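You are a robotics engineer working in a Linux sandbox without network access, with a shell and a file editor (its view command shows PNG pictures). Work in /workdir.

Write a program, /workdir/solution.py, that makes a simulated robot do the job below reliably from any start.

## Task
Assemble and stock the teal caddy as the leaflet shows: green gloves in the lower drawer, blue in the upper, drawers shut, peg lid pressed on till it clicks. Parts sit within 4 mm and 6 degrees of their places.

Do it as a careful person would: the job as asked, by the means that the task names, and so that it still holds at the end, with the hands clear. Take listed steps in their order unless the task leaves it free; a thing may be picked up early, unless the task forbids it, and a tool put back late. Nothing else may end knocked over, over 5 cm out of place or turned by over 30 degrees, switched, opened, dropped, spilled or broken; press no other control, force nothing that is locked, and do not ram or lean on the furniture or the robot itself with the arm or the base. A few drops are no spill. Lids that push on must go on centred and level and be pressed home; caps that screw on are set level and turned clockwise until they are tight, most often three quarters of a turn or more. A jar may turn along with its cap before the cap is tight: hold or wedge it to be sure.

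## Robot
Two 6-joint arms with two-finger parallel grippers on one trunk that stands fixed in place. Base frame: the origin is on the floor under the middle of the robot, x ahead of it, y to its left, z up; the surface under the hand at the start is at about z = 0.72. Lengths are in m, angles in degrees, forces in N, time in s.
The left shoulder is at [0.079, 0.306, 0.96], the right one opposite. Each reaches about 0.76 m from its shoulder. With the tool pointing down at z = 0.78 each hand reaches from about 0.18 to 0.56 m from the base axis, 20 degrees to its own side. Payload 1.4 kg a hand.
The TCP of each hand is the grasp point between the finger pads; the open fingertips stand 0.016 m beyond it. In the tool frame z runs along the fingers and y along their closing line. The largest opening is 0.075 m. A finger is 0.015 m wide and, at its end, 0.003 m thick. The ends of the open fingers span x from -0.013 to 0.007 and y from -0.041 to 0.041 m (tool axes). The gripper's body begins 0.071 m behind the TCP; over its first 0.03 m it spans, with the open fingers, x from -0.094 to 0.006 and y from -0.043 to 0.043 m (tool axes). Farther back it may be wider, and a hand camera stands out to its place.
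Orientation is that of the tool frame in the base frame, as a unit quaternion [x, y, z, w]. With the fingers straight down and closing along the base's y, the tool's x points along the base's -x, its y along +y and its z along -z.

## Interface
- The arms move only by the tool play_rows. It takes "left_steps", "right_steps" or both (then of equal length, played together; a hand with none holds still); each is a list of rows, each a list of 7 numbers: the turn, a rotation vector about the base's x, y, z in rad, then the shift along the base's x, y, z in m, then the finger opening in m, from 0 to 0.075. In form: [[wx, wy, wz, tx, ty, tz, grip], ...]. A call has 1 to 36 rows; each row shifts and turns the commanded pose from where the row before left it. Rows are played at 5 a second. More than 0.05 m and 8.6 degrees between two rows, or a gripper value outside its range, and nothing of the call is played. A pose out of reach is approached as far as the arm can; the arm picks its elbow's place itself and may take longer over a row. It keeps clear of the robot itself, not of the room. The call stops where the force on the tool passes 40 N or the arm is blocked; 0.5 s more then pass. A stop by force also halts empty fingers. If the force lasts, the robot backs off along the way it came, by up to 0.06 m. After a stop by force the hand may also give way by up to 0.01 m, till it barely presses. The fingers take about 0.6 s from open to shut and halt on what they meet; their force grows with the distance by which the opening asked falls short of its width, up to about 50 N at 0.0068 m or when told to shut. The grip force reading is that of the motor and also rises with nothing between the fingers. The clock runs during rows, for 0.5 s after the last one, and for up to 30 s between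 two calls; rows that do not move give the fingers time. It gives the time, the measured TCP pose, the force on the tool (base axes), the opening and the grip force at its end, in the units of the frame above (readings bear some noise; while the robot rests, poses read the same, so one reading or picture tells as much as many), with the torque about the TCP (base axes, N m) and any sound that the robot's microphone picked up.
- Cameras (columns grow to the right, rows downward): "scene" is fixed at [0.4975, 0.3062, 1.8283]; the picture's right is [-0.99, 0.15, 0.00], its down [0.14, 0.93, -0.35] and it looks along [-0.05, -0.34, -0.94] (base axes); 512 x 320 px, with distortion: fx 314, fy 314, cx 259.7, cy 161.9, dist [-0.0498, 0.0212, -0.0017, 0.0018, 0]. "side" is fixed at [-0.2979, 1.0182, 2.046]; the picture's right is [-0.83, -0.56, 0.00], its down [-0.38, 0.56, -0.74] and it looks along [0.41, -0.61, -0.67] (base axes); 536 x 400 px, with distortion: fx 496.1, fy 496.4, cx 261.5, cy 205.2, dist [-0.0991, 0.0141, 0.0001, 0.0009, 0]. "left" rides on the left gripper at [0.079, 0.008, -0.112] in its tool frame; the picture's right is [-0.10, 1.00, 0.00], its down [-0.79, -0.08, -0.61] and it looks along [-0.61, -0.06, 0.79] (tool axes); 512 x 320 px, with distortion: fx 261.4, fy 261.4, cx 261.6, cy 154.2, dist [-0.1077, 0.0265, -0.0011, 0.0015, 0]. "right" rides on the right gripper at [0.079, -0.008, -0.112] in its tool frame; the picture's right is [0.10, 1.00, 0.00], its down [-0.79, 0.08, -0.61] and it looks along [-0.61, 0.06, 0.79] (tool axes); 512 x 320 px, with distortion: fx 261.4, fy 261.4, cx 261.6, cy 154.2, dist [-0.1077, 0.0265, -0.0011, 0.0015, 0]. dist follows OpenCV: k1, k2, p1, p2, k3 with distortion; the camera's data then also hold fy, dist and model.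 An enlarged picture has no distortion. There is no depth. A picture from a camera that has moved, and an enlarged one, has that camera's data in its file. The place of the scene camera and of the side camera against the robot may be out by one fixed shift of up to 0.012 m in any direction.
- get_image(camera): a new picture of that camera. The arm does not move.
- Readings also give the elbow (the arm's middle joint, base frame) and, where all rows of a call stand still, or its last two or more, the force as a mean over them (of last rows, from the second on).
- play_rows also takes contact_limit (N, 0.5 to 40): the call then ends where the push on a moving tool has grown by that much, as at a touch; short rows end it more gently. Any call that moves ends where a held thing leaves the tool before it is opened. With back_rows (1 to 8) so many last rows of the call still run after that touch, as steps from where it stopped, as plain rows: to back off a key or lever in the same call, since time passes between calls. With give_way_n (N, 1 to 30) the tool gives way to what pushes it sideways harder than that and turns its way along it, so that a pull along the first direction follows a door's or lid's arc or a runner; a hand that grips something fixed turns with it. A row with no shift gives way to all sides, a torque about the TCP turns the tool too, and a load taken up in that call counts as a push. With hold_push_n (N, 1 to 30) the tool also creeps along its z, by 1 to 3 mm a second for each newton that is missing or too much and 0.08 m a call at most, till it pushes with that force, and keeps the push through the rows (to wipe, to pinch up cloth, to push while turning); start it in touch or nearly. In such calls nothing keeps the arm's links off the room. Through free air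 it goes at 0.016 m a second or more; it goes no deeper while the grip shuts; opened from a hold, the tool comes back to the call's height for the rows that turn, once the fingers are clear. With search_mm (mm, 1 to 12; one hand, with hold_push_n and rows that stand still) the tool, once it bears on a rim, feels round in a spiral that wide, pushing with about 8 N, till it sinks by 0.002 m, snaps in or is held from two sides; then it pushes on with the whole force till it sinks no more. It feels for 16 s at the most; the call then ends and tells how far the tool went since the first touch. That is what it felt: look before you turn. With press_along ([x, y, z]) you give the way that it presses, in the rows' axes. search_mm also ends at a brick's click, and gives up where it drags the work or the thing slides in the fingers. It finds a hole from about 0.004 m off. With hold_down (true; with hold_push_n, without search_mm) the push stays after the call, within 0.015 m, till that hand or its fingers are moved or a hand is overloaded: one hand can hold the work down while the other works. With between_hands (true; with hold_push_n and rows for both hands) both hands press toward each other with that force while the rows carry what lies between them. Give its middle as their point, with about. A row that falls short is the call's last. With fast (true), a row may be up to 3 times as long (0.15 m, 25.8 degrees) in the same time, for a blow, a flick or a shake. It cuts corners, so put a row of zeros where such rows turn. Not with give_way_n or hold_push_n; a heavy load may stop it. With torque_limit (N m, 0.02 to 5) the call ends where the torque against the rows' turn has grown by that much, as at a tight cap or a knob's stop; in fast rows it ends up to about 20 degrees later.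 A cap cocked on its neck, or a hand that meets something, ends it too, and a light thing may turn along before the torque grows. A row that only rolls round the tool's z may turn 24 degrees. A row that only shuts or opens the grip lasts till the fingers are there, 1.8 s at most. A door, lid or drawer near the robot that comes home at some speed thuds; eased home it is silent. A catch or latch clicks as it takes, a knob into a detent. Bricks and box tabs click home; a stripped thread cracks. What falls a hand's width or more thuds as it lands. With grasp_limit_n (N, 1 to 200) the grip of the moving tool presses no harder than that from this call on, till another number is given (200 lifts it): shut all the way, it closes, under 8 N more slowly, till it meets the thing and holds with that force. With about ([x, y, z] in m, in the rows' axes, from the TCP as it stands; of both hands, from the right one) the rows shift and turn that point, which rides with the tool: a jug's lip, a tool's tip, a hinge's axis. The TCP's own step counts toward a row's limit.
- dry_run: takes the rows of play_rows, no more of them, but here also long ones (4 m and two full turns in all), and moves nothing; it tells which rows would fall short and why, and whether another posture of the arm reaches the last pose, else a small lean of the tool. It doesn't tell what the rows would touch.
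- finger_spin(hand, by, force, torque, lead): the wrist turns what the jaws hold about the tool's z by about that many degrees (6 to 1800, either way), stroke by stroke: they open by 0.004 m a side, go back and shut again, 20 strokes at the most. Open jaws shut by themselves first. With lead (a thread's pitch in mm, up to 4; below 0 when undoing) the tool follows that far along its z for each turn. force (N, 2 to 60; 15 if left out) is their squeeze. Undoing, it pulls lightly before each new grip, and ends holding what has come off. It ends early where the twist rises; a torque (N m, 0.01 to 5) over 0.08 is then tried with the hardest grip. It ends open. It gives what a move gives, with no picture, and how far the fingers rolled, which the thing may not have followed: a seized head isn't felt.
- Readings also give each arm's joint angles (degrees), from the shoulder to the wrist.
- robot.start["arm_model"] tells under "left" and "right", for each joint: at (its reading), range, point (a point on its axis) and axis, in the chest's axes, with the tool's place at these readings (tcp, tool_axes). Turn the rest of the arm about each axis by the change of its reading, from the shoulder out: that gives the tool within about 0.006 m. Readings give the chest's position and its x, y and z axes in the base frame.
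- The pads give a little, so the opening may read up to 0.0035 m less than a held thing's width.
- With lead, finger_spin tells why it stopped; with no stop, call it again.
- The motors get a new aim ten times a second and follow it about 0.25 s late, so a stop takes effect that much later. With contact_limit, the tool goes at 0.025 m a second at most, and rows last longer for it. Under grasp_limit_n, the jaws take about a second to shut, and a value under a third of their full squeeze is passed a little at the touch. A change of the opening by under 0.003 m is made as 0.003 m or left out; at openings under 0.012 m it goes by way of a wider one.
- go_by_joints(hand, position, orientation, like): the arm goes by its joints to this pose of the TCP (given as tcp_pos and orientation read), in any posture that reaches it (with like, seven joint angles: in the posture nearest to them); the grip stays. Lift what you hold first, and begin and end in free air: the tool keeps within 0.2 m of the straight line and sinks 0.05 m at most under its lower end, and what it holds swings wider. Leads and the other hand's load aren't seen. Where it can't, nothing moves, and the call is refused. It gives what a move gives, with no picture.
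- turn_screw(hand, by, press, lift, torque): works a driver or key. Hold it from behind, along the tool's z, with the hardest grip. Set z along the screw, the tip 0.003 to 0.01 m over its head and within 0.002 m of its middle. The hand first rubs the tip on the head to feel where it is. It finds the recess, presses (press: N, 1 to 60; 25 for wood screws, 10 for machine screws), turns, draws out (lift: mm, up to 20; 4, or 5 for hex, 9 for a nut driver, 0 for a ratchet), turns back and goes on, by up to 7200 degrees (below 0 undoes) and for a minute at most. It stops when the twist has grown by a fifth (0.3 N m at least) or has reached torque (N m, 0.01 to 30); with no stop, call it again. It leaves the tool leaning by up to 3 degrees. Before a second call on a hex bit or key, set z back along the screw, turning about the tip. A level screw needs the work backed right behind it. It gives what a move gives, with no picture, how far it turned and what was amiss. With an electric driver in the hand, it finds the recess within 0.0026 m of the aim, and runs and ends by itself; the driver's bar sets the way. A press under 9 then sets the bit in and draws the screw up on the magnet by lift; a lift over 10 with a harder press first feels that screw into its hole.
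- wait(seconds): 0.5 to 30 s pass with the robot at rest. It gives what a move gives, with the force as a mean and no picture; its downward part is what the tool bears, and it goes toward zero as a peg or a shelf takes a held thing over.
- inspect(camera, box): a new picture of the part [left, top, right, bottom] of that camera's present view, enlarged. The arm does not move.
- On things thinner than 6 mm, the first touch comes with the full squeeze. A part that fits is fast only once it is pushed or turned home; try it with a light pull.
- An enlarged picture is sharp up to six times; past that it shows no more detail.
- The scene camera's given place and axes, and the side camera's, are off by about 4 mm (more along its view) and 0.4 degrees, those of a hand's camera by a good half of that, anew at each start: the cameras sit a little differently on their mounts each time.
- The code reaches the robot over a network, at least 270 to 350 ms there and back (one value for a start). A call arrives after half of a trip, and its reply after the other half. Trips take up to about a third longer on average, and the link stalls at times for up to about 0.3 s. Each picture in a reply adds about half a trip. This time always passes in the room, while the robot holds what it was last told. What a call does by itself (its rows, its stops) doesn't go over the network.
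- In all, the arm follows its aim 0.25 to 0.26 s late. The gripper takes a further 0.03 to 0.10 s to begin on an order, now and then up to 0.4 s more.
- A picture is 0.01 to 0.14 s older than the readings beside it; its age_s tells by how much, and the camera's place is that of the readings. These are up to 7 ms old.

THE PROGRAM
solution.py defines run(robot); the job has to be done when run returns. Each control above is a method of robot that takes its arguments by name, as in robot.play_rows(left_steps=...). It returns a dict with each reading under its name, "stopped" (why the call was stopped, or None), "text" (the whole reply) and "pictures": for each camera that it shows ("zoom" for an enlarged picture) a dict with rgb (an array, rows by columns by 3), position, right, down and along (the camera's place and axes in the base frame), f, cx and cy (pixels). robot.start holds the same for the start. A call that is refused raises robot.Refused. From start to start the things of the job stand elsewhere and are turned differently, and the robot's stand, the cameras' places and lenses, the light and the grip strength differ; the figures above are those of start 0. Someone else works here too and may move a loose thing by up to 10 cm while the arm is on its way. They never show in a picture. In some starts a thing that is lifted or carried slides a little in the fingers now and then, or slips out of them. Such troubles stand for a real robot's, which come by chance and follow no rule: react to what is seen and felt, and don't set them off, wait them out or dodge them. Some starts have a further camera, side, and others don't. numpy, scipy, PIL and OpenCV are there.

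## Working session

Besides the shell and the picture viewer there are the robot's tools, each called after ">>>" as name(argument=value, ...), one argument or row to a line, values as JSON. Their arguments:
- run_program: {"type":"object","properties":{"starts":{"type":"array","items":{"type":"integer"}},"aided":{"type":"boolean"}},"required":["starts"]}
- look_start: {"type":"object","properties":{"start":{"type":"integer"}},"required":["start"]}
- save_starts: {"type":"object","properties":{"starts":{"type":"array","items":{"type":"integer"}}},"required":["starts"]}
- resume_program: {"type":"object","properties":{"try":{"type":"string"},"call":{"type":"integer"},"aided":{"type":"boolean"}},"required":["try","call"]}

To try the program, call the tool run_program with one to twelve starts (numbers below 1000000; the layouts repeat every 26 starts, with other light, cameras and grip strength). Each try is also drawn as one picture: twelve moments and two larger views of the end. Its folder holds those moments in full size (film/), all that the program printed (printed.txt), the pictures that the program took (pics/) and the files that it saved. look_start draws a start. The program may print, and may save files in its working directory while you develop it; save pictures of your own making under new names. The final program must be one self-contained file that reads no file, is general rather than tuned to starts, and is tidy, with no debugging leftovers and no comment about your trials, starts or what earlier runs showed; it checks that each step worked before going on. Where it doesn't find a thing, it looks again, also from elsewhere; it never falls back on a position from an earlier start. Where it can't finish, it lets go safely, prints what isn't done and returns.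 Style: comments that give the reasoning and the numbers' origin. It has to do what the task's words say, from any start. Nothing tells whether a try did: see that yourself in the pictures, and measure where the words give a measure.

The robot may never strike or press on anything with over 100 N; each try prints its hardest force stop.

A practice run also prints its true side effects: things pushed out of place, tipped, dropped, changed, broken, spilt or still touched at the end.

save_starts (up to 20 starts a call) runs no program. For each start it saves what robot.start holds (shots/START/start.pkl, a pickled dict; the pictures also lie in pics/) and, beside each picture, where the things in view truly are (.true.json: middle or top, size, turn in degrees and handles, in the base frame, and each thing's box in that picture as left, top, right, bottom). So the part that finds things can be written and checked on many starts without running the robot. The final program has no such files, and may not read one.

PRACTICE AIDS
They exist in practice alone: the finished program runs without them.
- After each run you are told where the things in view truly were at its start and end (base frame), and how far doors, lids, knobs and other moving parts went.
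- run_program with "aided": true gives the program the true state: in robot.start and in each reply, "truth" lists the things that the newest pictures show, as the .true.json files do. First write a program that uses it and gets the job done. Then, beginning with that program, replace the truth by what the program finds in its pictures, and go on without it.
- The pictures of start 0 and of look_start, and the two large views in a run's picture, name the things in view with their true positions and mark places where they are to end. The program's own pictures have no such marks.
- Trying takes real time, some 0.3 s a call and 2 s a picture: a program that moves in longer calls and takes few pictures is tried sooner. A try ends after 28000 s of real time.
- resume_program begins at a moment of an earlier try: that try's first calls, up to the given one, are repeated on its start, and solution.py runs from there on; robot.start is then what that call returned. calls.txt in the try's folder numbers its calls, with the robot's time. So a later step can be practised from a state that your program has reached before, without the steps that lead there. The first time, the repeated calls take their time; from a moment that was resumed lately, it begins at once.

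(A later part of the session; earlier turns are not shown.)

```bash
cd /workdir && cat src/belief.py src/debug.py
```

```text
# ---------------------------------------------------------------- what is believed about places

def spreads(mm, degrees):
    """Standard deviations of a twist, from those along and about the three axes."""
    return np.r_[np.broadcast_to(mm, 3) / 1000.0, np.radians(np.broadcast_to(degrees, 3))]


class Node:
    """A frame that hangs on a parent frame, or on the base. Its error is a twist in its own axes."""

    def __init__(self, local, parent=None, solids=(), blur=0.0005):
        self.local, self.parent, self.solids, self.blur = local, parent, list(solids), blur
        self.slot = None

    def world(self):
        return self.local if self.parent is None else self.parent.world() @ self.local

    def corners(self):
        return np.vstack([s.corners for s in self.solids])

    def state(self):
        return self.local, self.parent

    def restore(self, state):
        self.local, self.parent = state

    def nudge(self, change):
        self.local = nudged(self.local, change)

    def slopes(self):
        return adjoint(self.world())


class Belief:
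    """The nodes with the joint covariance of their errors: an iterated Kalman filter whose measurements are edges."""

    def __init__(self):
        self.nodes, self.P, self.bar = [], np.zeros((0, 0)), BAR

    def add(self, node, spread):
        node.slot = slice(len(self.P), len(self.P) + len(spread))
        self.nodes.append(node)
        self.P = np.pad(self.P, (0, len(spread)))
        self.loosen(node, spread)
        return node

    def loosen(self, node, spread, frame=None):
        """Adds doubt about a node, along its own axes or those of a frame given in them."""
        root = np.diag(spread) if frame is None else adjoint(frame) * spread
        self.P[node.slot, node.slot] += root @ root.T

    def put(self, node, local, parent, spread, frame=None):
        """Sets a node's place anew, whatever was believed of it before."""
        node.local, node.parent = local, parent
        self.P[node.slot], self.P[:, node.slot] = 0, 0
        self.loosen(node, spread, frame)

    def slopes(self, node):
        """The twist of the node about the base's origin for each error in the belief."""
        A = np.zeros((6, len(self.P)))
        while node is not None:
            A[:, node.slot] = node.slopes()
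            node = node.parent
        return A

    def rehang(self, node, parent):
        """Gives a node another parent and leaves it where it is."""
        T = node.world()
        F = np.eye(len(self.P))
        F[node.slot] = adjoint(inv(T)) @ (self.slopes(node) - self.slopes(parent))
        node.local, node.parent = (T if parent is None else inv(parent.world()) @ T), parent
        self.P = F @ self.P @ F.T

    def nudge(self, change):
        for node in self.nodes:
            if np.abs(change[node.slot]).max() > 1e-6:
                node.nudge(change[node.slot])

    def save(self):
        return [node.state() for node in self.nodes], self.P.copy()

    def restore(self, saved):
        for node, state in zip(self.nodes, saved[0]):
            node.restore(state)
        self.P = saved[1].copy()

    def outlines(self, pictures, things, scene):
        return [o for o in (Outline(p, t, scene) for p in pictures for t in things if p.shows(t)) if len(o.points) >= 4]

    def relative(self, outline):
        return self.slopes(outline.thing) - self.slopes(outline.picture.node)

    def doubts(self, outlines):
        """The belief's six main errors for these outlines, one spread each, and how many pixels each moves them."""
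        root = np.linalg.cholesky(self.P)
        J = np.vstack([o.slopes() @ self.relative(o) for o in outlines]) @ root
        squares, ways = np.linalg.eigh(J.T @ J)
        # An edge shows only the part of a shift that runs across it: half of it, in the mean of squares.
        return ways.T[:-7:-1] @ root.T, np.sqrt(2 * np.abs(squares[:-7:-1]) / len(J)) + 1e-3

    def guesses(self, outlines, ways, sizes):
        """Draws many mixes of these errors, and gives a few different ones with which the outlines lie best on edges."""
        rng = np.random.default_rng(0)
        twists = {o: ways @ self.relative(o).T for o in outlines}
        probes = [(o, i) for o in outlines for i in np.flatnonzero(o.clear)]
        probes = [probes[k] for k in rng.permutation(len(probes))[:160]]
        mixes = 1.4 * rng.normal(size=(8000, len(sizes)))
        for slack in 3, 2, 1:
            score = -0.4 * (mixes ** 2).sum(1)
            for k, (o, i) in enumerate(probes):
                X = apply(o.thing.world(), o.points[i])
                uv = o.picture.project(X + mixes @ (twists[o][:, :3] + np.cross(twists[o][:, 3:], X)))
                score += o.picture.edge_marks(uv, o.step[i], o.normal[i], slack)
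                if k in (39, 79, len(probes) - 1):
                    kept = np.argsort(-score)[:len(score) // 3]
                    mixes, score = mixes[kept], score[kept]
            peaks = []
            while len(mixes) and len(peaks) < 4 * slack:
                peaks.append(mixes[0])
                mixes = mixes[np.linalg.norm((mixes - mixes[0]) * sizes, axis=1) > 5]
            mixes = np.repeat(peaks, 200, 0) + rng.normal(size=(200 * len(peaks), len(sizes))) * np.minimum(slack / sizes, 0.7)
        return np.array(peaks) @ ways

    def fit(self, pictures, things, scene, reaches, start=None):
        """Moves the nodes till the things' edges lie on those in the pictures; tells each thing's hits."""
        prior = np.linalg.inv(self.P)
        total = np.zeros(len(prior)) if start is None else start.copy()
        self.nudge(total)
        for reach in reaches:
            outlines = self.outlines(pictures, things, scene)
            links = [self.relative(o) for o in outlines]
            for o in outlines:
                o.measure(reach)
            for spread in reach * np.array([0.8, 0.55, 0.4, 0.35]):
                H, b = prior.copy(), -prior @ total
                for o, A in zip(outlines, links):
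                    gap, weight = o.match(spread)
                    J = o.slopes()
                    weighed = J.T * weight / (max(1.2, spread) ** 2 + o.shared)
                    H += A.T @ (weighed @ J) @ A
                    b += A.T @ (weighed @ gap)
                change = np.linalg.solve(H, b)
                self.nudge(change)
                total += change
        self.P = np.linalg.inv(H)
        self.P = (self.P + self.P.T) / 2
        return {t: np.concatenate([[]] + [o.hits() for o in outlines if o.thing is t]) for t in things}

    def register(self, pictures, things, scene):
        """Fits things as widely as the doubt about them calls for. A poor fit leaves the belief as it was."""
        outlines = self.outlines(pictures, things, scene)
        if not outlines:
            return {}
        things = list(dict.fromkeys(o.thing for o in outlines))
        ways, sizes = self.doubts(outlines)
        saved = self.save()
        best = self.fit(pictures, things, scene, [r for r in (10, 5) if r < 4 * np.linalg.norm(sizes)] + [3]), self.save()
        # From more than a few pixels off a fit may settle on the wrong edges.
        if sizes[0] > 3 and support(*best[0].values()) < 0.75:
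            self.restore(saved)
            for start in self.guesses(outlines, ways, sizes):
                hits = self.fit(pictures, things, scene, (6, 4, 3), start)
                if support(*hits.values()) > support(*best[0].values()) + 0.02:
                    best = hits, self.save()
                self.restore(saved)
        self.restore(best[1] if support(*best[0].values()) > self.bar else saved)
        return best[0]

    def reconsider(self, hits, doubts, pictures, things, scene):
        """Where things that show fit poorly, tries again with these further doubts, and keeps a clear gain."""
        before = np.concatenate([[]] + [hits.get(t, []) for t in things])
        if len(before) >= TELLING and support(before) < FAIR:
            saved = self.save()
            for doubt in doubts:
                self.loosen(*doubt)
            again = self.register(pictures, things, scene)
            note('  reconsider', getattr(things[0], 'kind', '') if len(things) == 1 else 'arms', support(before), support(*again.values()))  #dev
            if support(*again.values()) > max(support(before) + 0.12, SURE):
                hits.update(again)
            else:
                self.restore(saved)


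# Right fits find 0.6 to 0.9 of their edge points, wrong ones mostly under 0.4.
BAR, SEEN, FAIR, SURE = 0.4, 0.45, 0.52, 0.58
# With fewer edge points than this in view, a thing counts as hidden.
TELLING = 20


def support(*hits):
    """The share of expected edge points that were found; a handful of points proves little."""
    return float(sum(np.sum(h) for h in hits) / (sum(len(h) for h in hits) + 4))


def candidates(picture, thing, scene, places, stances):
    """Tries a thing at all these places (4 mm apart) in all these stances; gives the likeliest poses, best first."""
    camera = inv(picture.node.world())
    places = places[picture.inside(picture.project(places), 0)]
    if not len(places):
        return []
    middle = places[np.linalg.norm(places - places.mean(0), axis=1).argmin()]
    slack = int(np.clip(round(0.001 * picture.f[0] / apply(camera, middle)[2]), 1, 3))
    found = []
    for stance in stances:
        model = Node(pose(None, middle) @ stance, None, thing.solids)
        o = Outline(picture, model, [Node(t.local, model, t.solids) if t.parent is thing else t for t in scene], 4.0)
        probes = np.random.default_rng(0).permutation(np.flatnonzero(o.clear))[:60]
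        if len(probes) < 8:
            continue
        left, score = apply(camera, places), np.zeros(len(places))
        for k, i in enumerate(probes):
            uv = picture.lens(left + camera[:3, :3] @ apply(stance, o.points[i]))
            score += picture.edge_marks(uv, o.step[i], o.normal[i], slack)
            if k in (7, 19):
                best = np.argsort(-score)[:max(len(score) // 6, 50)]
                left, score = left[best], score[best]
        found += [(score[i] / len(probes), pose(None, apply(inv(camera), left[i])) @ stance)
                  for i in np.argsort(-score)[:12]]
    chosen = []
    for score, T in sorted(found, key=lambda pair: -pair[0]):
        if score > 0.3 and all(apart(T, other)[0] > 25 or apart(T, other)[1] > 25 for other in chosen):
            chosen.append(T)
            if len(chosen) == 5:
                break
    return chosen


class Sighting:
    """A drawing of a thing and what is in it near pose T, slid over an enlarged picture to where it fits best.

    From afar the white parts' edges run together; whole drawings still tell lid, drawer and divider apart.
    """

    def __init__(self, picture, thing, T, scene):
        self.picture, self.thing = picture, thing
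        models = [Node(T, None, thing.solids)] + [Node(T @ t.local, None, t.solids) for t in scene if t.parent is thing]
        eye, corners = picture.node.world()[:3, 3], apply(T, thing.corners())
        uv = picture.project(corners)
        low, size = uv.min(0).astype(int) - 8, np.ptp(uv, axis=0).astype(int) + 16
        rays = picture.rays(low + np.dstack(np.meshgrid(*map(np.arange, size))).reshape(-1, 2))
        depth, colour, normal, which = cast(eye, rays, models + [t for t in scene if thing not in (t, t.parent)])
        # Floors next to a wall lie in its soft shadow.
        colour[eye[2] + depth * rays[:, 2] < TRAY_Z + 0.009] *= 0.66
        self.mask = cv2.dilate(((0 <= which) & (which < len(models))).astype(np.uint8).reshape(size[::-1]), np.ones((7, 7)))
        self.drawing = detail(cv2.GaussianBlur(shade(colour, normal).reshape(*size[::-1], 3), (0, 0), 1.1)) * self.mask[..., None]
        middle = low + (size - 1) / 2
        fits = cv2.matchTemplate(self.window(middle, 12), self.drawing, cv2.TM_CCORR)
        self.middle = middle + cv2.minMaxLoc(fits)[3] - 12
        a, b = (ray * (corners[:, 2].max() - eye[2]) / ray[2] for ray in picture.rays(np.array([middle, self.middle])))
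        self.pose = pose(None, b - a) @ T
        self.weigh()

    def window(self, middle, margin):
        size = tuple(n + 2 * margin for n in self.mask.shape[::-1])
        cut = lambda image: cv2.getRectSubPix(np.ascontiguousarray(image), size, tuple(middle))
        return np.dstack([cut(self.picture.detail[..., k]) for k in range(3)])

    def weigh(self):
        """How much of the picture's detail the drawing explains, and how alike the two are (1 at the most)."""
        a, b = self.drawing.ravel(), (self.window(self.middle, 0) * self.mask[..., None]).ravel()
        self.strength, self.likeness = a @ b / math.sqrt(a @ a + 1e-6), 2 * (a @ b) / (a @ a + b @ b + 1e-6)
        return self.strength

    def claim(self):
        """What belongs to a known thing is no evidence for another."""
        corner = self.middle - (np.array(self.mask.shape[::-1]) - 1) / 2
        free = 1 - cv2.warpAffine(self.mask, np.c_[np.eye(2), corner], tuple(self.picture.size.tolist()))
        self.picture.detail *= free[..., None]
        self.picture.unclaimed *= free


# ---------------------------------------------------------------- development only
import pickle, sys, types, time, os
np.set_printoptions(precision=2, suppress=True, linewidth=220)
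DEV = types.SimpleNamespace(calls=0, truth={}, spent={}, t0=time.time(), show=True, quiet=False)


def note(*a, out=False):
    words = [f'[{DEV.calls}]'] + [f'{x:.2f}' if isinstance(x, (float, np.floating)) else x for x in a]
    with open('log.txt', 'a') as f:
        print(*words, file=f)
    if out:
        print(*words)


def tw(A, B):
    t = twist_between(A, B)
    return np.r_[t[:3] * 1000, np.degrees(t[3:])]


class Counted:
    def __init__(self, robot):
        self.robot, self.start, self.Refused = robot, robot.start, robot.Refused
        self.log('start', {}, self.start)

    def log(self, name, kw, r):
        if type(self.robot).__name__ != 'Replay':
            r = dict(r, pictures={c: {k: v for k, v in p.items() if k != 'rgb'} for c, p in (r.get('pictures') or {}).items()})
            with open('replies.pkl', 'ab') as f:
                pickle.dump((DEV.calls, name, kw, r), f)

    def __getattr__(self, name):
        def call(**kw):
            t = time.time()
            r = getattr(self.robot, name)(**kw)
            DEV.spent[name] = np.add(DEV.spent.get(name, 0), (1, time.time() - t, max(len(kw.get('left_steps', [])), len(kw.get('right_steps', [])))))
            DEV.calls += 1
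            self.log(name, kw, r)
            if r.get('truth'):
                DEV.truth = r['truth']
            return r
        return call


def tell(arm, r):
    text = [l for l in r['text'].splitlines() if any(w in l.lower() for w in ('sound', 'click', 'thud', 'heard', 'felt', 'sank', 'touch', 'reach'))]
    if not DEV.quiet or text or r['stopped']:
        note(' ', arm.hand[0], 'tcp', arm.tool.world()[:3, 3] * 1000, 'lag', (arm.chain.forward(arm.joints.q)[:3, 3] - arm.chain.forward(arm.aim)[:3, 3]) * 1000,
             'F', r[arm.hand + '_ft_force'], 'op', 1000 * arm.opening, r['stopped'] or '', *text)


def show(bench, pics, name, hits=None):
    if hits is not None:
        note('look', name, ' '.join(f"{getattr(t, 'kind', 'hand')}:{support(h):.2f}/{len(h)}" for t, h in hits.items() if len(h) > 8 and 'holder' not in getattr(t, 'kind', '')))
    if not DEV.show:
        return
    ims, scene = [], bench.scene()
    with open('looks.pkl', 'ab') as f:
        pickle.dump(dict(call=DEV.calls, name=name, truth=DEV.truth, things=[(t.kind, t.world(), t.parent is not None and t.parent is not bench.caddy) for t in scene[:-2]],
                         hands=[(a.tool.world(), a.opening) for a in bench.arms],
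                         pics=[dict(p.raw, pose=p.node.world(), rgb=cv2.imencode('.jpg', p.raw['rgb'], [cv2.IMWRITE_JPEG_QUALITY, 96])[1])
                               for p in (pics if isinstance(pics, list) else [pics])]), f)
    for pic in pics if isinstance(pics, list) else [pics]:
        scale = 1.5 if pic.size[1] < 400 else 1
        im = cv2.resize(np.clip(pic.rgb[:, :, ::-1] * 1.3, 0, 255).astype(np.uint8), None, fx=scale, fy=scale, interpolation=cv2.INTER_CUBIC)
        for o in bench.belief.outlines([pic], scene[1:], scene):
            o.measure(3)
            for (u, v), w, s in zip((o.uv + 0.5) * scale - 0.5, o.match(2.0)[1], o.clear):
                cv2.circle(im, (int(round(u)), int(round(v))), 1, (0, 255, 0) if w > 0.25 else ((0, 0, 255) if s else (255, 0, 255)), -1)
        ims.append(im)
    cv2.imwrite(f'o{DEV.calls:03d}_{name}.jpg', np.hstack(ims), [cv2.IMWRITE_JPEG_QUALITY, 88])


def true_of(part):
    """The truth about a thing; of a Thing, as the believed middle less the true one."""
    name = part if isinstance(part, str) else part.kind
    found = [t for t in DEV.truth or [] if dict(lid='peg lid').get(name, name) in t['name']]
    if isinstance(part, str):
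        return [(*(round(1000 * v) for v in t['centre']), t['yaw'], t['tilt']) for t in found]
    middle = apply(part.world(), (part.low + part.high) / 2)
    t = min(found, key=lambda t: np.linalg.norm(middle - t['centre']), default=None)
    return '' if t is None else f"off {np.round(1000 * (middle - t['centre'])).astype(int)} tilt {t['tilt']}"


def tell_plan(value, f):
    g = f.grasp
    note('plan', f.step.name, f.arm.hand, value, 'turn', heading(inv(f.step.seat) @ f.seat), 'last', f.last[2, 3] * 1000, 'at', g[:3, 3] * 1000,
         'azimuth', round(math.degrees(math.atan2(g[1, 2], g[0, 2]))), 'tilt', round(math.degrees(math.acos(-g[2, 2]))))


class Saver(pickle.Pickler):
    def persistent_id(self, obj):
        if isinstance(obj, Counted):
            return ('robot',)
        if isinstance(obj, Step):
            return ('step', STEPS.index(obj))
        if isinstance(obj, type) and globals().get(obj.__name__) is obj and obj is not Rotation:
            return ('class', obj.__name__)
        return None

    def reducer_override(self, obj):
        if not isinstance(obj, type) and globals().get(type(obj).__name__) is type(obj) and not isinstance(obj, Counted):
            state = {k: v for k, v in obj.__dict__.items()}
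            if isinstance(obj, Thing):
                state['solids'] = None
            if isinstance(obj, Picture):
                state['changes'], state['maps'], state['rgb'], state['raw'] = {}, {}, None, None
            if isinstance(obj, Arm):
                state['skins'] = {}
            return object.__new__, (type(obj),), state
        return NotImplemented


def checkpoint(job, name):
    note('checkpoint', name, f'real {time.time() - DEV.t0:.0f} s, cpu {time.process_time():.0f} s', DEV.spent)
    with open(f'ck{DEV.calls:03d}.pkl', 'wb') as f:
        Saver(f).dump(job)


def load_job(path, robot):
    class Loader(pickle.Unpickler):
        def persistent_load(self, pid):
            return robot if pid[0] == 'robot' else STEPS[pid[1]] if pid[0] == 'step' else globals()[pid[1]]
    job = Loader(open(path, 'rb')).load()
    DEV.calls = int(os.path.basename(path)[2:-4])
    for n in job.belief.nodes:
        if isinstance(n, Thing):
            n.solids, n.round = SHAPES[n.kind], YAWS.get(n.kind) == [0]
    job.belief.bar = BAR
    job.berth = getattr(job, 'berth', BERTH)
    for a in job.arms:
        a.__dict__.pop('held', None)
        a.adrift = getattr(a, 'adrift', False)
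        a.back, a.tool.solids = wrist_shape(1000 * a.mount[1, 3]), hand_shape(a.opening)
    return job
```

```bash
cd /workdir && cat src/shapes.py src/kin.py; cat t/a.py t/drops.py t/drop1.py build.py
```

```text
# ---------------------------------------------------------------- shapes

# The parts tray's floor: the table top at 0.72 and 4 mm of tray.
TRAY_Z = 0.724
# Colours as they show from above in neutral light, in which the tray is GREY.
GREY, TABLE, WHITE, TEAL = (112, 114, 118), (62, 62, 66), (205, 205, 205), (42, 135, 135)
BLACK, DARK = (48, 48, 48), (70, 72, 75)
# A drawer's floor gets less light than its rim.
SHELTERED = (135, 135, 135)


class Solid:
    """A convex piece of a thing: the hull of points given in mm. One that isn't sharp hides things but has no edges to fit."""

    def __init__(self, points, colour, sharp=True):
        hull = ConvexHull(np.asarray(points, float) / 1000)
        self.corners, self.triangles = hull.points[hull.vertices], hull.points[hull.simplices]
        self.colour, self.sharp = np.asarray(colour, float), sharp
        middle = self.corners.mean(0)
        self.ball = np.r_[middle, np.linalg.norm(self.corners - middle, axis=1).max()]
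        planes, face = np.unique(hull.equations.round(7) + 0.0, axis=0, return_inverse=True)
        self.normals, self.offsets, face = planes[:, :3], -planes[:, 3], face.ravel()
        i, k = np.nonzero(face[:, None] < face[hull.neighbors])
        self.edges = np.stack([self.triangles[i, k - 1], self.triangles[i, k - 2]], 1)
        self.edge_faces = np.c_[face[i], face[hull.neighbors[i, k]]]
        a, b = self.normals[self.edge_faces.T]
        # Facets of a round wall meet at 30 degrees or less: those edges show only as outline.
        self.crease = (a * b).sum(1) < 0.8


def box(x, y, z, colour, sharp=True):
    return Solid(list(itertools.product(x, y, z)), colour, sharp)


def rounded(x, y, z, radius):
    """Points on a box whose edges are rounded."""
    a, b = np.radians(np.meshgrid((0, 30, 60, 90), (0, 30, 60, 90))).reshape(2, -1)
    corner = radius * (1 - np.c_[np.cos(a) * np.cos(b), np.sin(a) * np.cos(b), np.sin(b)])
    return np.vstack([np.array(at) + corner * inward for at, inward in
                      zip(itertools.product(x, y, z), itertools.product((1, -1), repeat=3))])


def lathe(*steps):
    """A round thing from (height, radius, colour of the stretch above)."""
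    a = np.arange(24) * math.pi / 12
    # 1.005: a 24-sided ring is on average that much narrower than the circle through its corners.
    ring = lambda z, r: np.c_[1.005 * r * np.cos(a), 1.005 * r * np.sin(a), np.full(24, z)]
    return [Solid(np.vstack([ring(*low[:2]), ring(*high[:2])]), low[2]) for low, high in zip(steps, steps[1:]) if high[0] > low[0]]


def rim(x, y, z, thick, colour):
    inner = (y[0] + thick, y[1] - thick)
    return [box(x, (y[0], inner[0]), z, colour), box(x, (inner[1], y[1]), z, colour),
            box((x[0], x[0] + thick), inner, z, colour), box((x[1] - thick, x[1]), inner, z, colour)]


def caddy_shape():
    """The caddy about the middle of its foot: its front is toward -x, the drawer tower toward +y."""
    side = [(-75, 3), (75, 3), (75, 61.6), (10.5, 61.6), (-75, 39.3)]
    solids = [Solid([(x, y, z) for x, z in side for y in (-130, -127)], TEAL)]
    blocks = [((-75, 75), (-130, 130), (0, 3)),
              ((-75, 75), (127, 130), (3, 104.5)), ((-75, 75), (25, 28), (3, 104.5)), ((72, 75), (28, 127), (3, 104.5)),
              ((72, 75), (-127, 25), (3, 61.6)), ((-75, -72), (-127, 25), (3, 39.3)),
              ((-75, 72), (28, 35.4), (49.5, 52.7)), ((-75, 72), (119.6, 127), (49.5, 52.7))]
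    for a, b in (-5.3, -2.5), (2.5, 5.3):
        blocks += [((a, b), (-127, -123.4), (3, 48.6)), ((a, b), (21.4, 25), (3, 48.6))]
        for y in -25, -77:
            blocks += [((-29.8, -8.3), (y + a, y + b), (3, 11.5)), ((-72, -68.4), (y + a, y + b), (3, 31))]
        blocks += [((8.3, 29.8), (a - 51, b - 51), (3, 11.5)), ((68.4, 72), (a - 51, b - 51), (3, 37))]
    return solids + [box(*block, TEAL) for block in blocks]


def divider_shape(length, height):
    return [box((-length / 2, length / 2), (-2, 2), (0, height), WHITE)]


def holder_shape(length):
    return [box((-length / 2, length / 2), y, (0, 13.4), DARK) for y in ((-6.4, -2.5), (2.5, 6.4))]


def trimmed(boxes, radius):
    """Boxes that together make up a larger one, with the edges of that one rounded."""
    spans = [1000 * np.array([s.corners.min(0), s.corners.max(0)]) for s in boxes]
    points = rounded(*zip(np.min(spans, (0, 1)), np.max(spans, (0, 1))), radius)
    return [Solid(np.clip(points, *span), s.colour) for s, span in zip(boxes, spans)]


def drawer_shape():
    """A drawer about the middle of its box's foot, the handle toward -x."""
    return (trimmed(rim((-72.8, 72.8), (-47.3, 47.3), (0, 44), 2.5, WHITE), 1.8) + [box((-70.3, 70.3), (-44.8, 44.8), (0, 3), SHELTERED)]
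            + trimmed([box((-92.8, -71), (-5, 5), (12, 33.5), WHITE)], 1.5))


def lid_shape():
    x, y = (-75, 75), (-52.5, 52.5)
    return (trimmed([box(x, y, (5, 7.6), WHITE)] + rim(x, y, (7.6, 17.2), 2.8, WHITE), 2)
            + [box((-71.5, 71.5), (-49, 49), (0, 5), WHITE)] + lathe((7.6, 11, WHITE), (41.3, 11, WHITE), (45.3, 7, WHITE)))


def glove_shape(glove, band):
    stretches = ((-55, -23.5), glove), ((-23.5, 23.5), band), ((23.5, 55), glove)
    return trimmed([box(x, (-28.3, 28.3), (0, 21.4), colour) for x, colour in stretches], 7)


def tray_shape():
    x, y = (-190, 190), (-390, 390)
    return [box(x, y, (-4, 0), GREY)] + rim(x, y, (0, 14), 3, GREY)


def tape_shape():
    """A ring of 24 wedges round a white core."""
    def wedges(inner, outer, colour):
        for a in np.arange(24) * math.pi / 12:
            ring = [(r * math.cos(b), r * math.sin(b)) for r, b in
                    ((inner, a), (outer, a), (outer, a + math.pi / 12), (inner, a + math.pi / 12))]
            yield Solid([(x, y, z) for x, y in ring for z in (0, 25)], colour)
    return [*wedges(14.5, 24.5, (205, 160, 110)), *wedges(12.7, 14.5, WHITE)]


PINK, BROWN, YELLOW, PURPLE = (200, 115, 155), (115, 60, 25), (215, 190, 35), (95, 50, 160)
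PALE, CREAM = (200, 185, 195), (190, 185, 165)
SHAPES = dict(
    # What stands behind the tray, the leaflet among it, begins 25 mm from its rim and is kept clear of as a wall.
    beyond=[box((215, 300), (-600, 600), (0, 400), TABLE)],
    tray=tray_shape(), caddy=caddy_shape(), drawer=drawer_shape(), lid=lid_shape(), tape=tape_shape(),
    long=divider_shape(151, 58), short=divider_shape(69, 46),
    long_holder=holder_shape(79), short_holder=holder_shape(40),
    green=glove_shape((155, 205, 165), (35, 125, 55)), blue=glove_shape((135, 170, 215), (20, 55, 160)),
    red=[box((-18, 18), (-28, 28), (0, 80), (190, 32, 30))],
    pink=lathe((0, 19, PINK), (12, 19, PALE), (69, 19, PINK), (78, 19, PINK), (93, 11, WHITE), (112, 11, WHITE)),
    brown=lathe((0, 14.3, BROWN), (9, 14.3, CREAM), (44, 14.3, BROWN), (51, 14.3, BROWN), (60, 9.6, BLACK), (78, 9.6, BLACK)),
    yellow=lathe((0, 19.1, YELLOW), (69, 19.1, YELLOW), (69, 19.5, YELLOW), (80, 19.5, YELLOW)),
    purple=lathe((0, 17.5, WHITE), (13, 17.5, PURPLE), (62, 17.5, WHITE), (75, 17.5, WHITE), (75, 15.6, PURPLE), (75.2, 15.6, PURPLE)))


@functools.lru_cache(200)
def hand_shape(opening):
    """The fingers at this opening (m) and the gripper's body, in the tool's frame."""
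    # Each ring: z, its span in x, and how far its inner and outer face lie outside the opening.
    rings = [(13.5, -5.6, 4.9, 0.1, 3.3), (-1, -18.7, 4.3, 0, 5.2), (-26, -40.9, 5.7, 1.5, 12.2),
             (-54, -85, 5.3, 5, 24.6), (-64.5, -85, 5.3, 5, 24.6)]
    solids = [box((-92, 6), (-48, 48), (-88, -67), BLACK, False)]
    for side in -1, 1:
        y = lambda outside: side * (500 * opening + outside)
        corners = [[(a, y(i), z), (b, y(i), z), (b, y(o), z), (a, y(o), z)] for z, a, b, i, o in rings]
        solids += [Solid(low + high, BLACK) for low, high in zip(corners, corners[1:])]
    return solids


def wrist_shape(camera_y):
    """What lies behind the gripper's body: the motors, and the camera on its stalk."""
    return [box((-80, -8), (-36, 36), (-250, -88), BLACK), box((-8, 70), (-10, 10), (-140, -110), BLACK),
            box((64, 99), (camera_y - 14, camera_y + 14), (-135, -99), BLACK)]


def skin(solids, step):
    """Points about this far apart all over the solids."""
    points = []
    for a, b, c in np.vstack([s.triangles for s in solids]):
        n = int(np.linalg.norm([b - a, c - a, c - b], axis=1).max() / step) + 1
        i, j = np.tril_indices(n + 1)
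        points.append(a + np.outer(i, b - a) / n + np.outer(j, c - b) / n)
    points = np.vstack(points)
    return points[np.unique(np.round(points / (0.6 * step)), axis=0, return_index=True)[1]]
"""Assembles and stocks the teal caddy, in the order of its leaflet.

The arms are soft and their readings are degrees off, while the parts fit with half a millimetre to spare.
So everything rests on pictures: each thing has a solid model whose edges are fitted to them, and one
Gaussian belief holds the places of the things together with the errors of the arms and the cameras.
Shapes are given in mm and all else in m; the shapes were measured in enlarged pictures.
"""
import contextlib
import functools
import itertools
import math

import cv2
import numpy as np
from scipy.spatial import ConvexHull
from scipy.spatial.transform import Rotation


# ---------------------------------------------------------------- rigid motions and the arm's geometry

def rot(v):
    return cv2.Rodrigues(np.asarray(v, float).reshape(3, 1))[0]


def rotvec(R):
    return Rotation.from_matrix(R).as_rotvec()


def pose(R=None, p=(0, 0, 0)):
    T = np.eye(4)
    if R is not None:
        T[:3, :3] = R
    T[:3, 3] = p
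    return T


def shift(x, y, z):
    """A pure shift, given in mm."""
    return pose(None, (x / 1000, y / 1000, z / 1000))


def turn(x=0.0, y=0.0, z=0.0):
    """A pure turn, given as a rotation vector in degrees."""
    return pose(rot(np.radians([x, y, z])))


def turned(T, degrees):
    """T turned about the vertical through its own origin."""
    return pose(turn(z=degrees)[:3, :3] @ T[:3, :3], T[:3, 3])


def inv(T):
    return pose(T[:3, :3].T, -T[:3, :3].T @ T[:3, 3])


def apply(T, X):
    return np.asarray(X, float) @ T[:3, :3].T + T[:3, 3]


def nudged(T, twist):
    return T @ pose(rot(twist[3:]), twist[:3])


def twist_between(A, B):
    """The shift and turn, in A's axes, that take A to B."""
    D = inv(A) @ B
    return np.r_[D[:3, 3], rotvec(D[:3, :3])]


def apart(A, B):
    """How far two poses are from each other, in mm and degrees."""
    twist = twist_between(A, B)
    return 1000 * np.linalg.norm(twist[:3]), math.degrees(np.linalg.norm(twist[3:]))


def adjoint(T):
    """Takes a twist in T's own axes to one about the base's origin."""
    A = np.zeros((6, 6))
    A[:3, :3] = A[3:, 3:] = T[:3, :3]
    A[:3, 3:] = np.cross(T[:3, 3], T[:3, :3].T).T
    return A


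def heading(T):
    return math.degrees(math.atan2(T[1, 0], T[0, 0]))


def aim(azimuth, tilt, roll=0.0):
    """The tool leaning by tilt from straight down, its fingers pointing toward azimuth and its camera behind."""
    return turn(z=azimuth) @ turn(y=180 - tilt) @ turn(z=roll)


def angle_about(axis, a, b):
    """The signed angles from a to b, seen along the axis."""
    dot = lambda u, v: (u * v).sum(-1)
    return np.arctan2(dot(axis, np.cross(a, b)), dot(a, b) - dot(a, axis) * dot(b, axis))


def spun(axis, angle, v):
    """The vectors v turned about the axis by these angles."""
    c, s = np.cos(angle)[:, None], np.sin(angle)[:, None]
    return v * c + np.cross(axis, v) * s + axis * (axis * v).sum(-1, keepdims=True) * (1 - c)


class Chain:
    """An arm as its model tells it: a swivel, three joints in one plane and a wrist whose two axes meet."""

    USED = [0, 1, 3, 4, 5, 6]

    def __init__(self, model, chest):
        take = lambda key: np.array(model[key], float)[self.USED]
        self.at, self.range = np.radians(take('at')), np.radians(take('range'))
        self.point = apply(chest, take('point'))
        axis = take('axis') @ chest[:3, :3].T
        self.axis = axis / np.linalg.norm(axis, axis=1)[:, None]
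        self.tool = chest @ pose(Rotation.from_matrix(np.array(model['tool_axes']).T).as_matrix(), model['tcp'])

    def forward(self, q):
        return self.links(q)[0]

    def carry(self, q, point):
        """Where a point of the tool's frame lies for each row of joint angles."""
        X = apply(self.tool, point)
        for i in reversed(range(6)):
            X = self.point[i] + spun(self.axis[i], q[:, i] - self.at[i], X - self.point[i])
        return X

    def links(self, q):
        """The tool's pose, and a point on each joint's axis with its direction."""
        T = np.eye(4)
        points, axes = np.empty((6, 3)), np.empty((6, 3))
        for i in range(6):
            points[i], axes[i] = apply(T, self.point[i]), T[:3, :3] @ self.axis[i]
            R = rot(self.axis[i] * (q[i] - self.at[i]))
            T = T @ pose(R, self.point[i] - R @ self.point[i])
        return T @ self.tool, points, axes

    def inverse(self, goals, least=0.0):
        """Joint angles for tool poses, and the elbow's bend that these need (below 0: out of reach).

        The elbow is up and stays bent by the least angle given, even if the tool then falls short.
        """
        P, A, n = self.point, self.axis, self.axis[1]
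        G = np.reshape(goals, (-1, 4, 4)) @ inv(self.tool)
        R = G[:, :3, :3]
        rest = P[5] + A[5] * (A[5] @ (P[4] - P[5]))
        wrist = R @ rest + G[:, :3, 3] - P[0]
        swivel = angle_about(A[0], np.cross(n, [0, 0, 1.0]), wrist)
        wrist, along, across = (spun(A[0], -swivel, v) for v in (wrist, R @ A[5], R @ A[4]))
        hinge = np.cross(n, along) * np.sign(A[4] @ np.cross(n, A[5]))
        hinge /= np.maximum(np.linalg.norm(hinge, axis=1), 1e-9)[:, None]
        pitch = angle_about(n, A[4], hinge)
        span = P[0] + wrist - spun(n, pitch, rest - P[3]) - P[1]
        upper, fore = P[2] - P[1], P[3] - P[2]
        cosine = ((span ** 2).sum(1) - upper @ upper - fore @ fore) / (2 * math.sqrt((upper @ upper) * (fore @ fore)))
        bend = np.arccos(np.clip(cosine, -1, 1))
        elbow = np.maximum(bend, least) - angle_about(n, upper, fore)
        shoulder = angle_about(n, upper + spun(n, elbow, fore), span)
        q = self.at + np.c_[swivel, shoulder, elbow, pitch - shoulder - elbow,
                            angle_about(hinge, spun(n, pitch, A[5]), along), angle_about(along, hinge, across)]
        middle = self.range.mean(1)
        return (q - middle + math.pi) % (2 * math.pi) - math.pi + middle, bend - np.maximum(cosine - 1, 0)
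def run(robot):
    robot = Counted(robot)
    if RESUME:
        job = load_job(min(RESUME, key=lambda r: abs(r[0] - robot.start['clock']))[1], robot)
    else:
        job = Job(robot)
        job.begin()
    try:
        for step in STEPS[len(job.done):globals().get('UNTIL', 99)]:
            checkpoint(job, step.name)
            job.carry_out(step)
        if 'UNTIL' not in globals():
            checkpoint(job, 'review')
            job.review()
    except Trouble as t:
        note('TROUBLE', t, out=True)
    checkpoint(job, 'end')
    job.finish()
def drop_hook(arm, row):
    """Lets the held thing go at this row of the next long call."""
    def play(rows, **options):
        if len(rows) < 7 or not arm.held:
            return Arm.play(arm, rows, **options)
        del arm.play
        k = min(row, len(rows) - 2)
        rows = [r if i < k else r[:6] + [min(arm.width + 0.014, 0.075)] for i, r in enumerate(rows[:k + 4])]
        Arm.play(arm, rows)
        Arm.play(arm, [[0] * 7] * 3)
        arm.command, arm.adrift = arm.take(arm.robot.wait(seconds=1)), False
        arm.command = arm.chain.forward(arm.joints.q)
        arm.aim, arm.way, arm.bias, arm.adrift = arm.joints.q, np.zeros(6), np.zeros(6), True
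        note('DROPPED at row', k, 'of', len(rows))
        return 'the held thing left the tool'
    arm.play = play


def truths(kind):
    return [(np.round(1000 * np.array(t['centre'])).astype(int).tolist(), t['yaw'], t['tilt']) for t in DEV.truth if dict(lid='peg lid').get(kind, kind) in t['name']]
def run(robot):
    rng = np.random.default_rng(int(abs(robot.start['left_tcp_pos'][1] * 1e4 + robot.start['right_tcp_pos'][2] * 1e6)))
    robot = Counted(robot)
    job = Job(robot)
    job.begin()
    job.arrange(STEPS[0])
    chosen = [STEPS[rng.choice([10, 11, 12, 13, 14])], STEPS[rng.choice([0, 1, 2])], STEPS[rng.choice([4, 5, 8, 9])]]
    for step in chosen:
        try:
            value, f = job.plan(step)
            if f is None:
                note('no plan', step.name, out=True)
                continue
            job.use(f.arm)
            job.pick(f.arm, f.part, f.grasp, f.width)
            source = f.part.world()[:3, 3]
            drop_hook(f.arm, int(rng.integers(3, 12)))
            job.travel(f.arm, f.tool(f.offsets[0] if len(f.offsets) > 2 else shift(0, 0, 90)))
        except Trouble as t:
            note('TROUBLE', t)
        try:
            where = f.part.world()
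            if f.arm.held:
                job.lose(f.part)
            f.arm.set_grip(0.03)
            show(job, job.overview(), 'survey')
            note('fell', step.kind, 'from', source * 1000, 'hand', where[:3, 3] * 1000, 'to', truths(step.kind), out=True)
            checkpoint(job, 'fell')
            t = min([t for t in DEV.truth if dict(lid='peg lid').get(step.kind, step.kind) in t['name']], key=lambda t: np.linalg.norm(t['centre'][:2] - where[:2, 3]) - (t['tilt'] > 3))
            arm = job.arms[int(t['centre'][1] < 0)]
            views = job.views(arm, f.part, pose(None, t['centre']) @ shift(0, 0, -15))[0]
            job.travel(arm, views[0])
            job.glance(arm)
            checkpoint(job, 'view')
        except (Trouble, IndexError, ValueError) as t:
            note('TROUBLE', t)
    job.use()
"""build.py [final] | [main file] [checkpoint]"""
import sys,re
mods=['kin','shapes','vision','belief','arm','plan','bench','rescue','job']
src=''.join(open(f'/workdir/src/{m}.py').read() for m in mods)
a=sys.argv[1:]
if a[:1]==['final']:
    src=''.join(l for l in src.splitlines(True) if not l.rstrip().endswith('#dev'))
else:
    src+=open('/workdir/src/debug.py').read()
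    ck=[x for x in a if x.endswith('.pkl')]
    def clock(p):
        n=int(p[-7:-4]); return [float(l.split()[1]) for l in open('/workdir/'+p[:-9]+'calls.txt') if l.split()[:1]==[str(n)]][0]
    src+=f"\nRESUME = {[(clock(p),'/workdir/'+p) for p in ck]!r}\n"
    for x in a:
        if x.endswith('.py'): src+='\n\n'+open(x).read()
        elif '=' in x: src+=x+'\n'
compile(src,'solution.py','exec')
open('/workdir/solution.py','w').write(src)
```

```bash
cd /workdir && cat src/vision.py; cat ed.py lg.sh
```

```text
# ---------------------------------------------------------------- pictures and the edges in them

def camera_pose(data):
    R = Rotation.from_matrix(np.array([data['right'], data['down'], data['along']], float).T).as_matrix()
    return pose(R, data['position'])


def tones(rgb):
    """Log brightness and two log colour ratios: light and colour cast only shift these."""
    L = np.log(np.maximum(rgb, 0) + 12.0)
    return np.stack([L.mean(-1), L[..., 0] - L[..., 1], L[..., 2] - L[..., 1]], -1)


def detail(rgb):
    """Tones less their mean over a few pixels: rims, edges and patches of colour stay, soft shadows go."""
    tone = tones(rgb).astype(np.float32)
    return tone - np.dstack([cv2.GaussianBlur(tone[..., k], (0, 0), px) for k, px in enumerate((3, 8, 8))])


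def shade(colour, normal):
    """Light comes from above: an upright face shows about 0.6 as bright as a level one."""
    return colour * (0.6 + 0.4 * normal[..., 2:])


def is_clear(step):
    """Whether a step in tone is large enough for its sign to hold in any light."""
    return np.abs(step).max(-1, initial=0) > 0.25


def likeness(change, step):
    """How well a measured change of tone fits an expected step, from 0 to 1."""
    hue = (step[..., 1:] ** 2).sum(-1)
    by_hue = (change[..., 1:] * step[..., 1:]).sum(-1) / np.maximum(0.35 * hue, 1e-6)
    by_light = np.where(is_clear(step), change[..., 0] * np.sign(step[..., 0]) / 0.12,
                        np.minimum(np.abs(change[..., 0]) / 0.2, 0.5))
    colourless = np.clip(1.5 - np.hypot(change[..., 1], change[..., 2]) / 0.3, 0.1, 1)
    return np.clip(np.where(hue > 0.09, by_hue, colourless * np.minimum(by_light, 1)), 0, 1)


class Picture:
    """One picture with its lens; the camera's place is a node of the belief, so that it can be fitted."""

    def __init__(self, data, node):
        self.node = node
        self.raw = data  #dev
        self.rgb = cv2.GaussianBlur(np.asarray(data['rgb'], np.float32), (0, 0), 0.8)
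        self.size = np.array(self.rgb.shape[1::-1])
        self.f = np.array([data['f'], data.get('fy', data['f'])])
        self.centre = np.array([data['cx'], data['cy']])
        self.dist = np.array(data.get('dist', np.zeros(5)), float)
        self.changes, self.maps = {}, {}
        self.unclaimed = np.ones(self.rgb.shape[:2], np.float32)

    def lens(self, X):
        """Pixels of points in the camera's frame."""
        flat = X[..., :2] / np.maximum(X[..., 2:], 1e-3)
        if not self.dist.any():
            return flat * self.f + self.centre
        x, y = flat.T
        k1, k2, p1, p2, k3 = self.dist
        r2 = np.minimum(x * x + y * y, 2.5)
        s = 1 + r2 * (k1 + r2 * (k2 + r2 * k3))
        bent = [x * s + 2 * p1 * x * y + p2 * (r2 + 2 * x * x), y * s + p1 * (r2 + 2 * y * y) + 2 * p2 * x * y]
        return np.array(bent).T * self.f + self.centre

    def project(self, X):
        return self.lens(apply(inv(self.node.world()), X))

    def rays(self, uv):
        """Unit rays through pixels of a picture without distortion."""
        rays = np.c_[(uv - self.centre) / self.f, np.ones(len(uv))] @ self.node.world()[:3, :3].T
        return rays / np.linalg.norm(rays, axis=1)[:, None]

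    def inside(self, uv, margin):
        return ((uv > margin) & (uv < self.size - 1 - margin)).all(-1)

    def shows(self, thing):
        """False where a thing surely lies outside the picture."""
        X = apply(inv(self.node.world()) @ thing.world(), thing.corners())
        uv = self.lens(X)
        return X[:, 2].max() > 0 and (uv.max(0) > 0).all() and (uv.min(0) < self.size).all()

    def box_round(self, X):
        """The part of the picture that holds these points, for an enlargement of five times at the most."""
        uv = np.clip(self.project(X), 0, self.size)
        half = self.size / 2 * np.clip((np.ptp(uv, axis=0) / self.size).max(), 0.2, 1)
        middle = np.clip((uv.min(0) + uv.max(0)) / 2, half, self.size - half)
        return np.r_[middle - half, middle + half].astype(int).tolist()

    def at(self, uv):
        return cv2.remap(self.rgb, np.asarray(uv, np.float32), None, cv2.INTER_LINEAR, borderMode=cv2.BORDER_REPLICATE)

    def edge_marks(self, uv, step, normal, slack):
        """How well an edge with about this step and direction fits near these pixels, within slack times two."""
        way = int(round(math.atan2(normal[1], normal[0]) * 8 / math.pi)) % 16
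        kind = np.r_[0, np.round(step[1:] * 3) / 3] if np.hypot(*step[1:]) > 0.3 else np.r_[np.sign(step[0]), 0, 0]
        if way >= 8:
            way, kind = way - 8, -kind
        if way not in self.changes:
            grid = np.dstack(np.meshgrid(*(np.arange(0, n, 2) for n in self.size)))
            across = 1.5 * np.array([math.cos(way * math.pi / 8), math.sin(way * math.pi / 8)])
            self.changes[way] = tones(self.at(grid + across)) - tones(self.at(grid - across))
        key = (way, slack, *kind)
        if key not in self.maps:
            fits = (255 * likeness(0.6 * self.changes[way], kind.astype(np.float32))).astype(np.uint8)
            wide = cv2.dilate(fits, cv2.getStructuringElement(cv2.MORPH_ELLIPSE, (2 * slack + 1,) * 2))
            self.maps[key] = cv2.blur(wide, (3, 3))
        u, v = np.clip(uv + 1, 0, self.size - 1).astype(int).T
        return self.maps[key][v // 2, u // 2] * self.unclaimed[v, u] / 255


def cast(eye, rays, things):
    """What unit rays from the eye meet first: its distance, colour and normal, and the thing's index."""
    with np.errstate(divide='ignore', invalid='ignore'):
        depth = np.where(rays[:, 2] < 0, (TRAY_Z - 0.006 - eye[2]) / rays[:, 2], np.inf)
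        colour = np.tile(np.array(TABLE, float), (len(rays), 1))
        normal = np.tile([0.0, 0.0, 1.0], (len(rays), 1))
        which = np.full(len(rays), -1)
        for k, thing in enumerate(things):
            T = thing.world()
            origin, D = apply(inv(T), eye), rays @ T[:3, :3]
            balls = np.array([s.ball for s in thing.solids])
            middles = balls[:, :3] - origin
            passing = np.maximum(middles @ D.T, 0) ** 2 > ((middles ** 2).sum(1) - balls[:, 3] ** 2)[:, None]
            for j in np.flatnonzero(passing.any(1)):
                s, near = thing.solids[j], np.flatnonzero(passing[j])
                slope = s.normals @ D[near].T
                t = (s.offsets - s.normals @ origin)[:, None] / slope
                enter = np.where(slope < 0, t, -np.inf)
                t0, t1 = enter.max(0), np.where(slope >= 0, t, np.inf).min(0)
                hit = (t0 < t1) & (t0 > 0) & (t0 < depth[near])
                i = near[hit]
                depth[i], colour[i], which[i] = t0[hit], s.colour, k
                normal[i] = s.normals[enter[:, hit].argmax(0)] @ T[:3, :3].T
    return depth, colour, normal, which


class Outline:
    """Points on those edges of a thing that a picture should show, with the step in tone across each."""

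    def __init__(self, picture, thing, scene, spacing=6.0):
        self.picture, self.thing = picture, thing
        camera, T = picture.node.world(), thing.world()
        eye = camera[:3, 3]
        ends = []
        for s in thing.solids:
            facing = (s.normals @ apply(inv(T), eye) > s.offsets)[s.edge_faces]
            ends.append(s.edges[((facing[:, 0] != facing[:, 1]) | (facing.all(1) & s.crease)) & s.sharp])
        ends = np.concatenate(ends)
        span = np.linalg.norm(picture.project(apply(T, ends[:, 0])) - picture.project(apply(T, ends[:, 1])), axis=1)
        # Edges shorter than the spacing get a point by turns.
        count = np.clip(np.floor(span / spacing + np.arange(len(span)) * 0.618 % 1), 0, 300).astype(int)
        edge = np.repeat(np.arange(len(ends)), count)
        share = (np.arange(len(edge)) - np.repeat(np.cumsum(count) - count, count) + 0.5) / count[edge]
        along = ends[edge, 1] - ends[edge, 0]
        P = ends[edge, 0] + share[:, None] * along
        X = apply(T, P)
        uv = picture.project(X)
        keep = picture.inside(uv, 4) & ((X - eye) @ camera[:3, 2] > 0.02)
        P, X, uv, along, edge = P[keep], X[keep], uv[keep], along[keep] @ T[:3, :3].T, edge[keep]
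        unit = lambda v: v / np.maximum(np.linalg.norm(v, axis=1), 1e-12)[:, None]
        tangent = unit(picture.project(X + 1e-4 * unit(along)) - uv)
        rays, distance = unit(X - eye), np.linalg.norm(X - eye, axis=1)
        side = unit(np.cross(rays, along)) / picture.f[0]
        rays = np.array([rays + px * side for px in (0, -1.3, 1.3, -0.4, 0.4)])
        met = cast(eye, rays.reshape(-1, 3), [thing] + [t for t in scene if t is not thing])
        depth, colour, normal, which = (a.reshape((5, len(P)) + a.shape[1:]) for a in met)
        # Two rays to each side, since a thin rim blends with its wall.
        shaded = shade(colour, normal)
        step = tones((shaded[2] + shaded[4]) / 2) - tones((shaded[1] + shaded[3]) / 2)
        folded = (normal[1] * normal[2]).sum(1) < 0.9
        depth = np.minimum(depth, 9)
        jumps = np.abs(depth[1] - depth[2]) > 0.008
        # Inside corners lie in soft shadow, so a step in brightness alone can't be counted on there.
        hollow = ~jumps & (((depth[1, :, None] * rays[1] - depth[2, :, None] * rays[2]) * normal[2]).sum(1) > 1e-5)
        # Nor can it where something pale stands before the room, whose brightness isn't known.
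        exposed = (which[1:3] == -1).any(0) & (colour[1:3].max((0, 2), initial=0) > 150)
        step[hollow | exposed, 0] = np.clip(step[hollow | exposed, 0], -0.2, 0.2)
        # Steps between two colours are the surest sign of a thing. Where it stands before its like, every second counts.
        telling = is_clear(step) & is_clear(tones(colour[2]) - tones(colour[1])) | (jumps | exposed) & (np.arange(len(P)) % 2 == 0)
        unhidden = (depth[0] > distance - 0.0005) & (np.minimum(depth[1], depth[2]) > distance - 0.03)
        keep = unhidden & (folded | jumps | (np.abs(step).max(1, initial=0) > 0.1)) & (which[1:3] == 0).any(0)
        self.points, self.uv, self.step, self.tangent = P[keep], uv[keep], step[keep], tangent[keep]
        self.normal = self.tangent @ np.array([[0.0, 1.0], [-1.0, 0.0]])
        self.clear, self.telling = is_clear(self.step), telling[keep]
        # All points of an edge share its error in the model, so together they count as one measurement of it.
        self.shared = np.bincount(edge[keep])[edge[keep]] * (thing.blur * picture.f[0] / distance[keep]) ** 2

    def measure(self, reach):
        """Looks this many pixels to both sides of each point for steps like the expected one."""
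        offsets = np.arange(-reach - 2, reach + 3.0)
        line = self.uv[:, None] + offsets[:, None] * self.normal[:, None]
        profile = sum(self.picture.at(line + k * self.tangent[:, None]) for k in (-2, -1, 0, 1, 2)) / 5
        slope = np.linalg.norm(profile[:, 2:] - profile[:, :-2], axis=2)
        before, here, after = slope[:, :-2], slope[:, 1:-1], slope[:, 2:]
        peak = (here >= before) & (here > after) & self.picture.inside(line[:, 2:-2], 1)
        tone = tones(profile)
        self.found = offsets[2:-2] + peak * 0.5 * (before - after) / np.minimum(before - 2 * here + after, -1e-6)
        self.quality = peak * likeness(tone[:, 4:] - tone[:, :-4], self.step[:, None]) * here / (here + 6.0)

    def match(self, spread):
        """Each point's distance (px) to its likeliest step, and the weight that this deserves."""
        moved = ((self.picture.project(apply(self.thing.world(), self.points)) - self.uv) * self.normal).sum(1)
        gap = self.found - moved[:, None]
        weight = self.quality / (1 + (gap / spread) ** 2) ** 2
        best = np.arange(len(gap)), weight.argmax(1)
        return gap[best], weight[best]

    def slopes(self):
        """How far each point moves across its edge (px) with a twist of the thing about the base's origin."""
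        camera = self.picture.node.world()
        X = apply(self.thing.world(), self.points)
        C = apply(inv(camera), X)
        n = self.normal * self.picture.f
        g = (np.c_[n, -(n * C[:, :2]).sum(1) / C[:, 2]] / C[:, 2:]) @ camera[:3, :3].T
        return np.c_[g, np.cross(X, g)]

    def hits(self):
        """For each telling edge point, how surely it lies on a fitting step."""
        return np.minimum(self.match(2.0)[1][self.telling] / 0.4, 1)
"""Helpers for editing the sources: from ed import *"""
def sub(f,a,b,n=1):
    f=f if '/' in f else f'/workdir/src/{f}.py'; s=open(f).read(); assert a in s,(f,a); open(f,'w').write(s.replace(a,b,n))
def span(f,a,b,new):
    f=f if '/' in f else f'/workdir/src/{f}.py'; s=open(f).read(); i=s.index(a); j=s.index(b,i) if b else len(s); open(f,'w').write(s[:i]+new+s[j:])
#!/bin/bash
# lg.sh run [from [to]] : compact log
awk -v a=${2:-0} -v b=${3:-99999} '{ if (match($0,/^\[[0-9]+\]/)) n=substr($0,2,RLENGTH-2)+0; if (n>=a && n<=b) print }' /workdir/runs/$1/log.txt | sed -E 's/  +/ /g; s/\[ /[/g; s/ \]/]/g; s/ lag \[[^]]*\]//; s/ real .*//' | python3 -c "
import sys,re
for l in sys.stdin:
    l=l.rstrip()
    if ' look ' in l and '$V'=='':
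        l=' '.join(w for w in l.split() if ':' not in w or float(w.split(':')[1].split('/')[0])<0.5 or w.startswith('caddy'))
    print(re.sub(r'(\d\.\d)\d+',r'\1',l) if ' look ' not in l else l)
" | cut -c1-220
```

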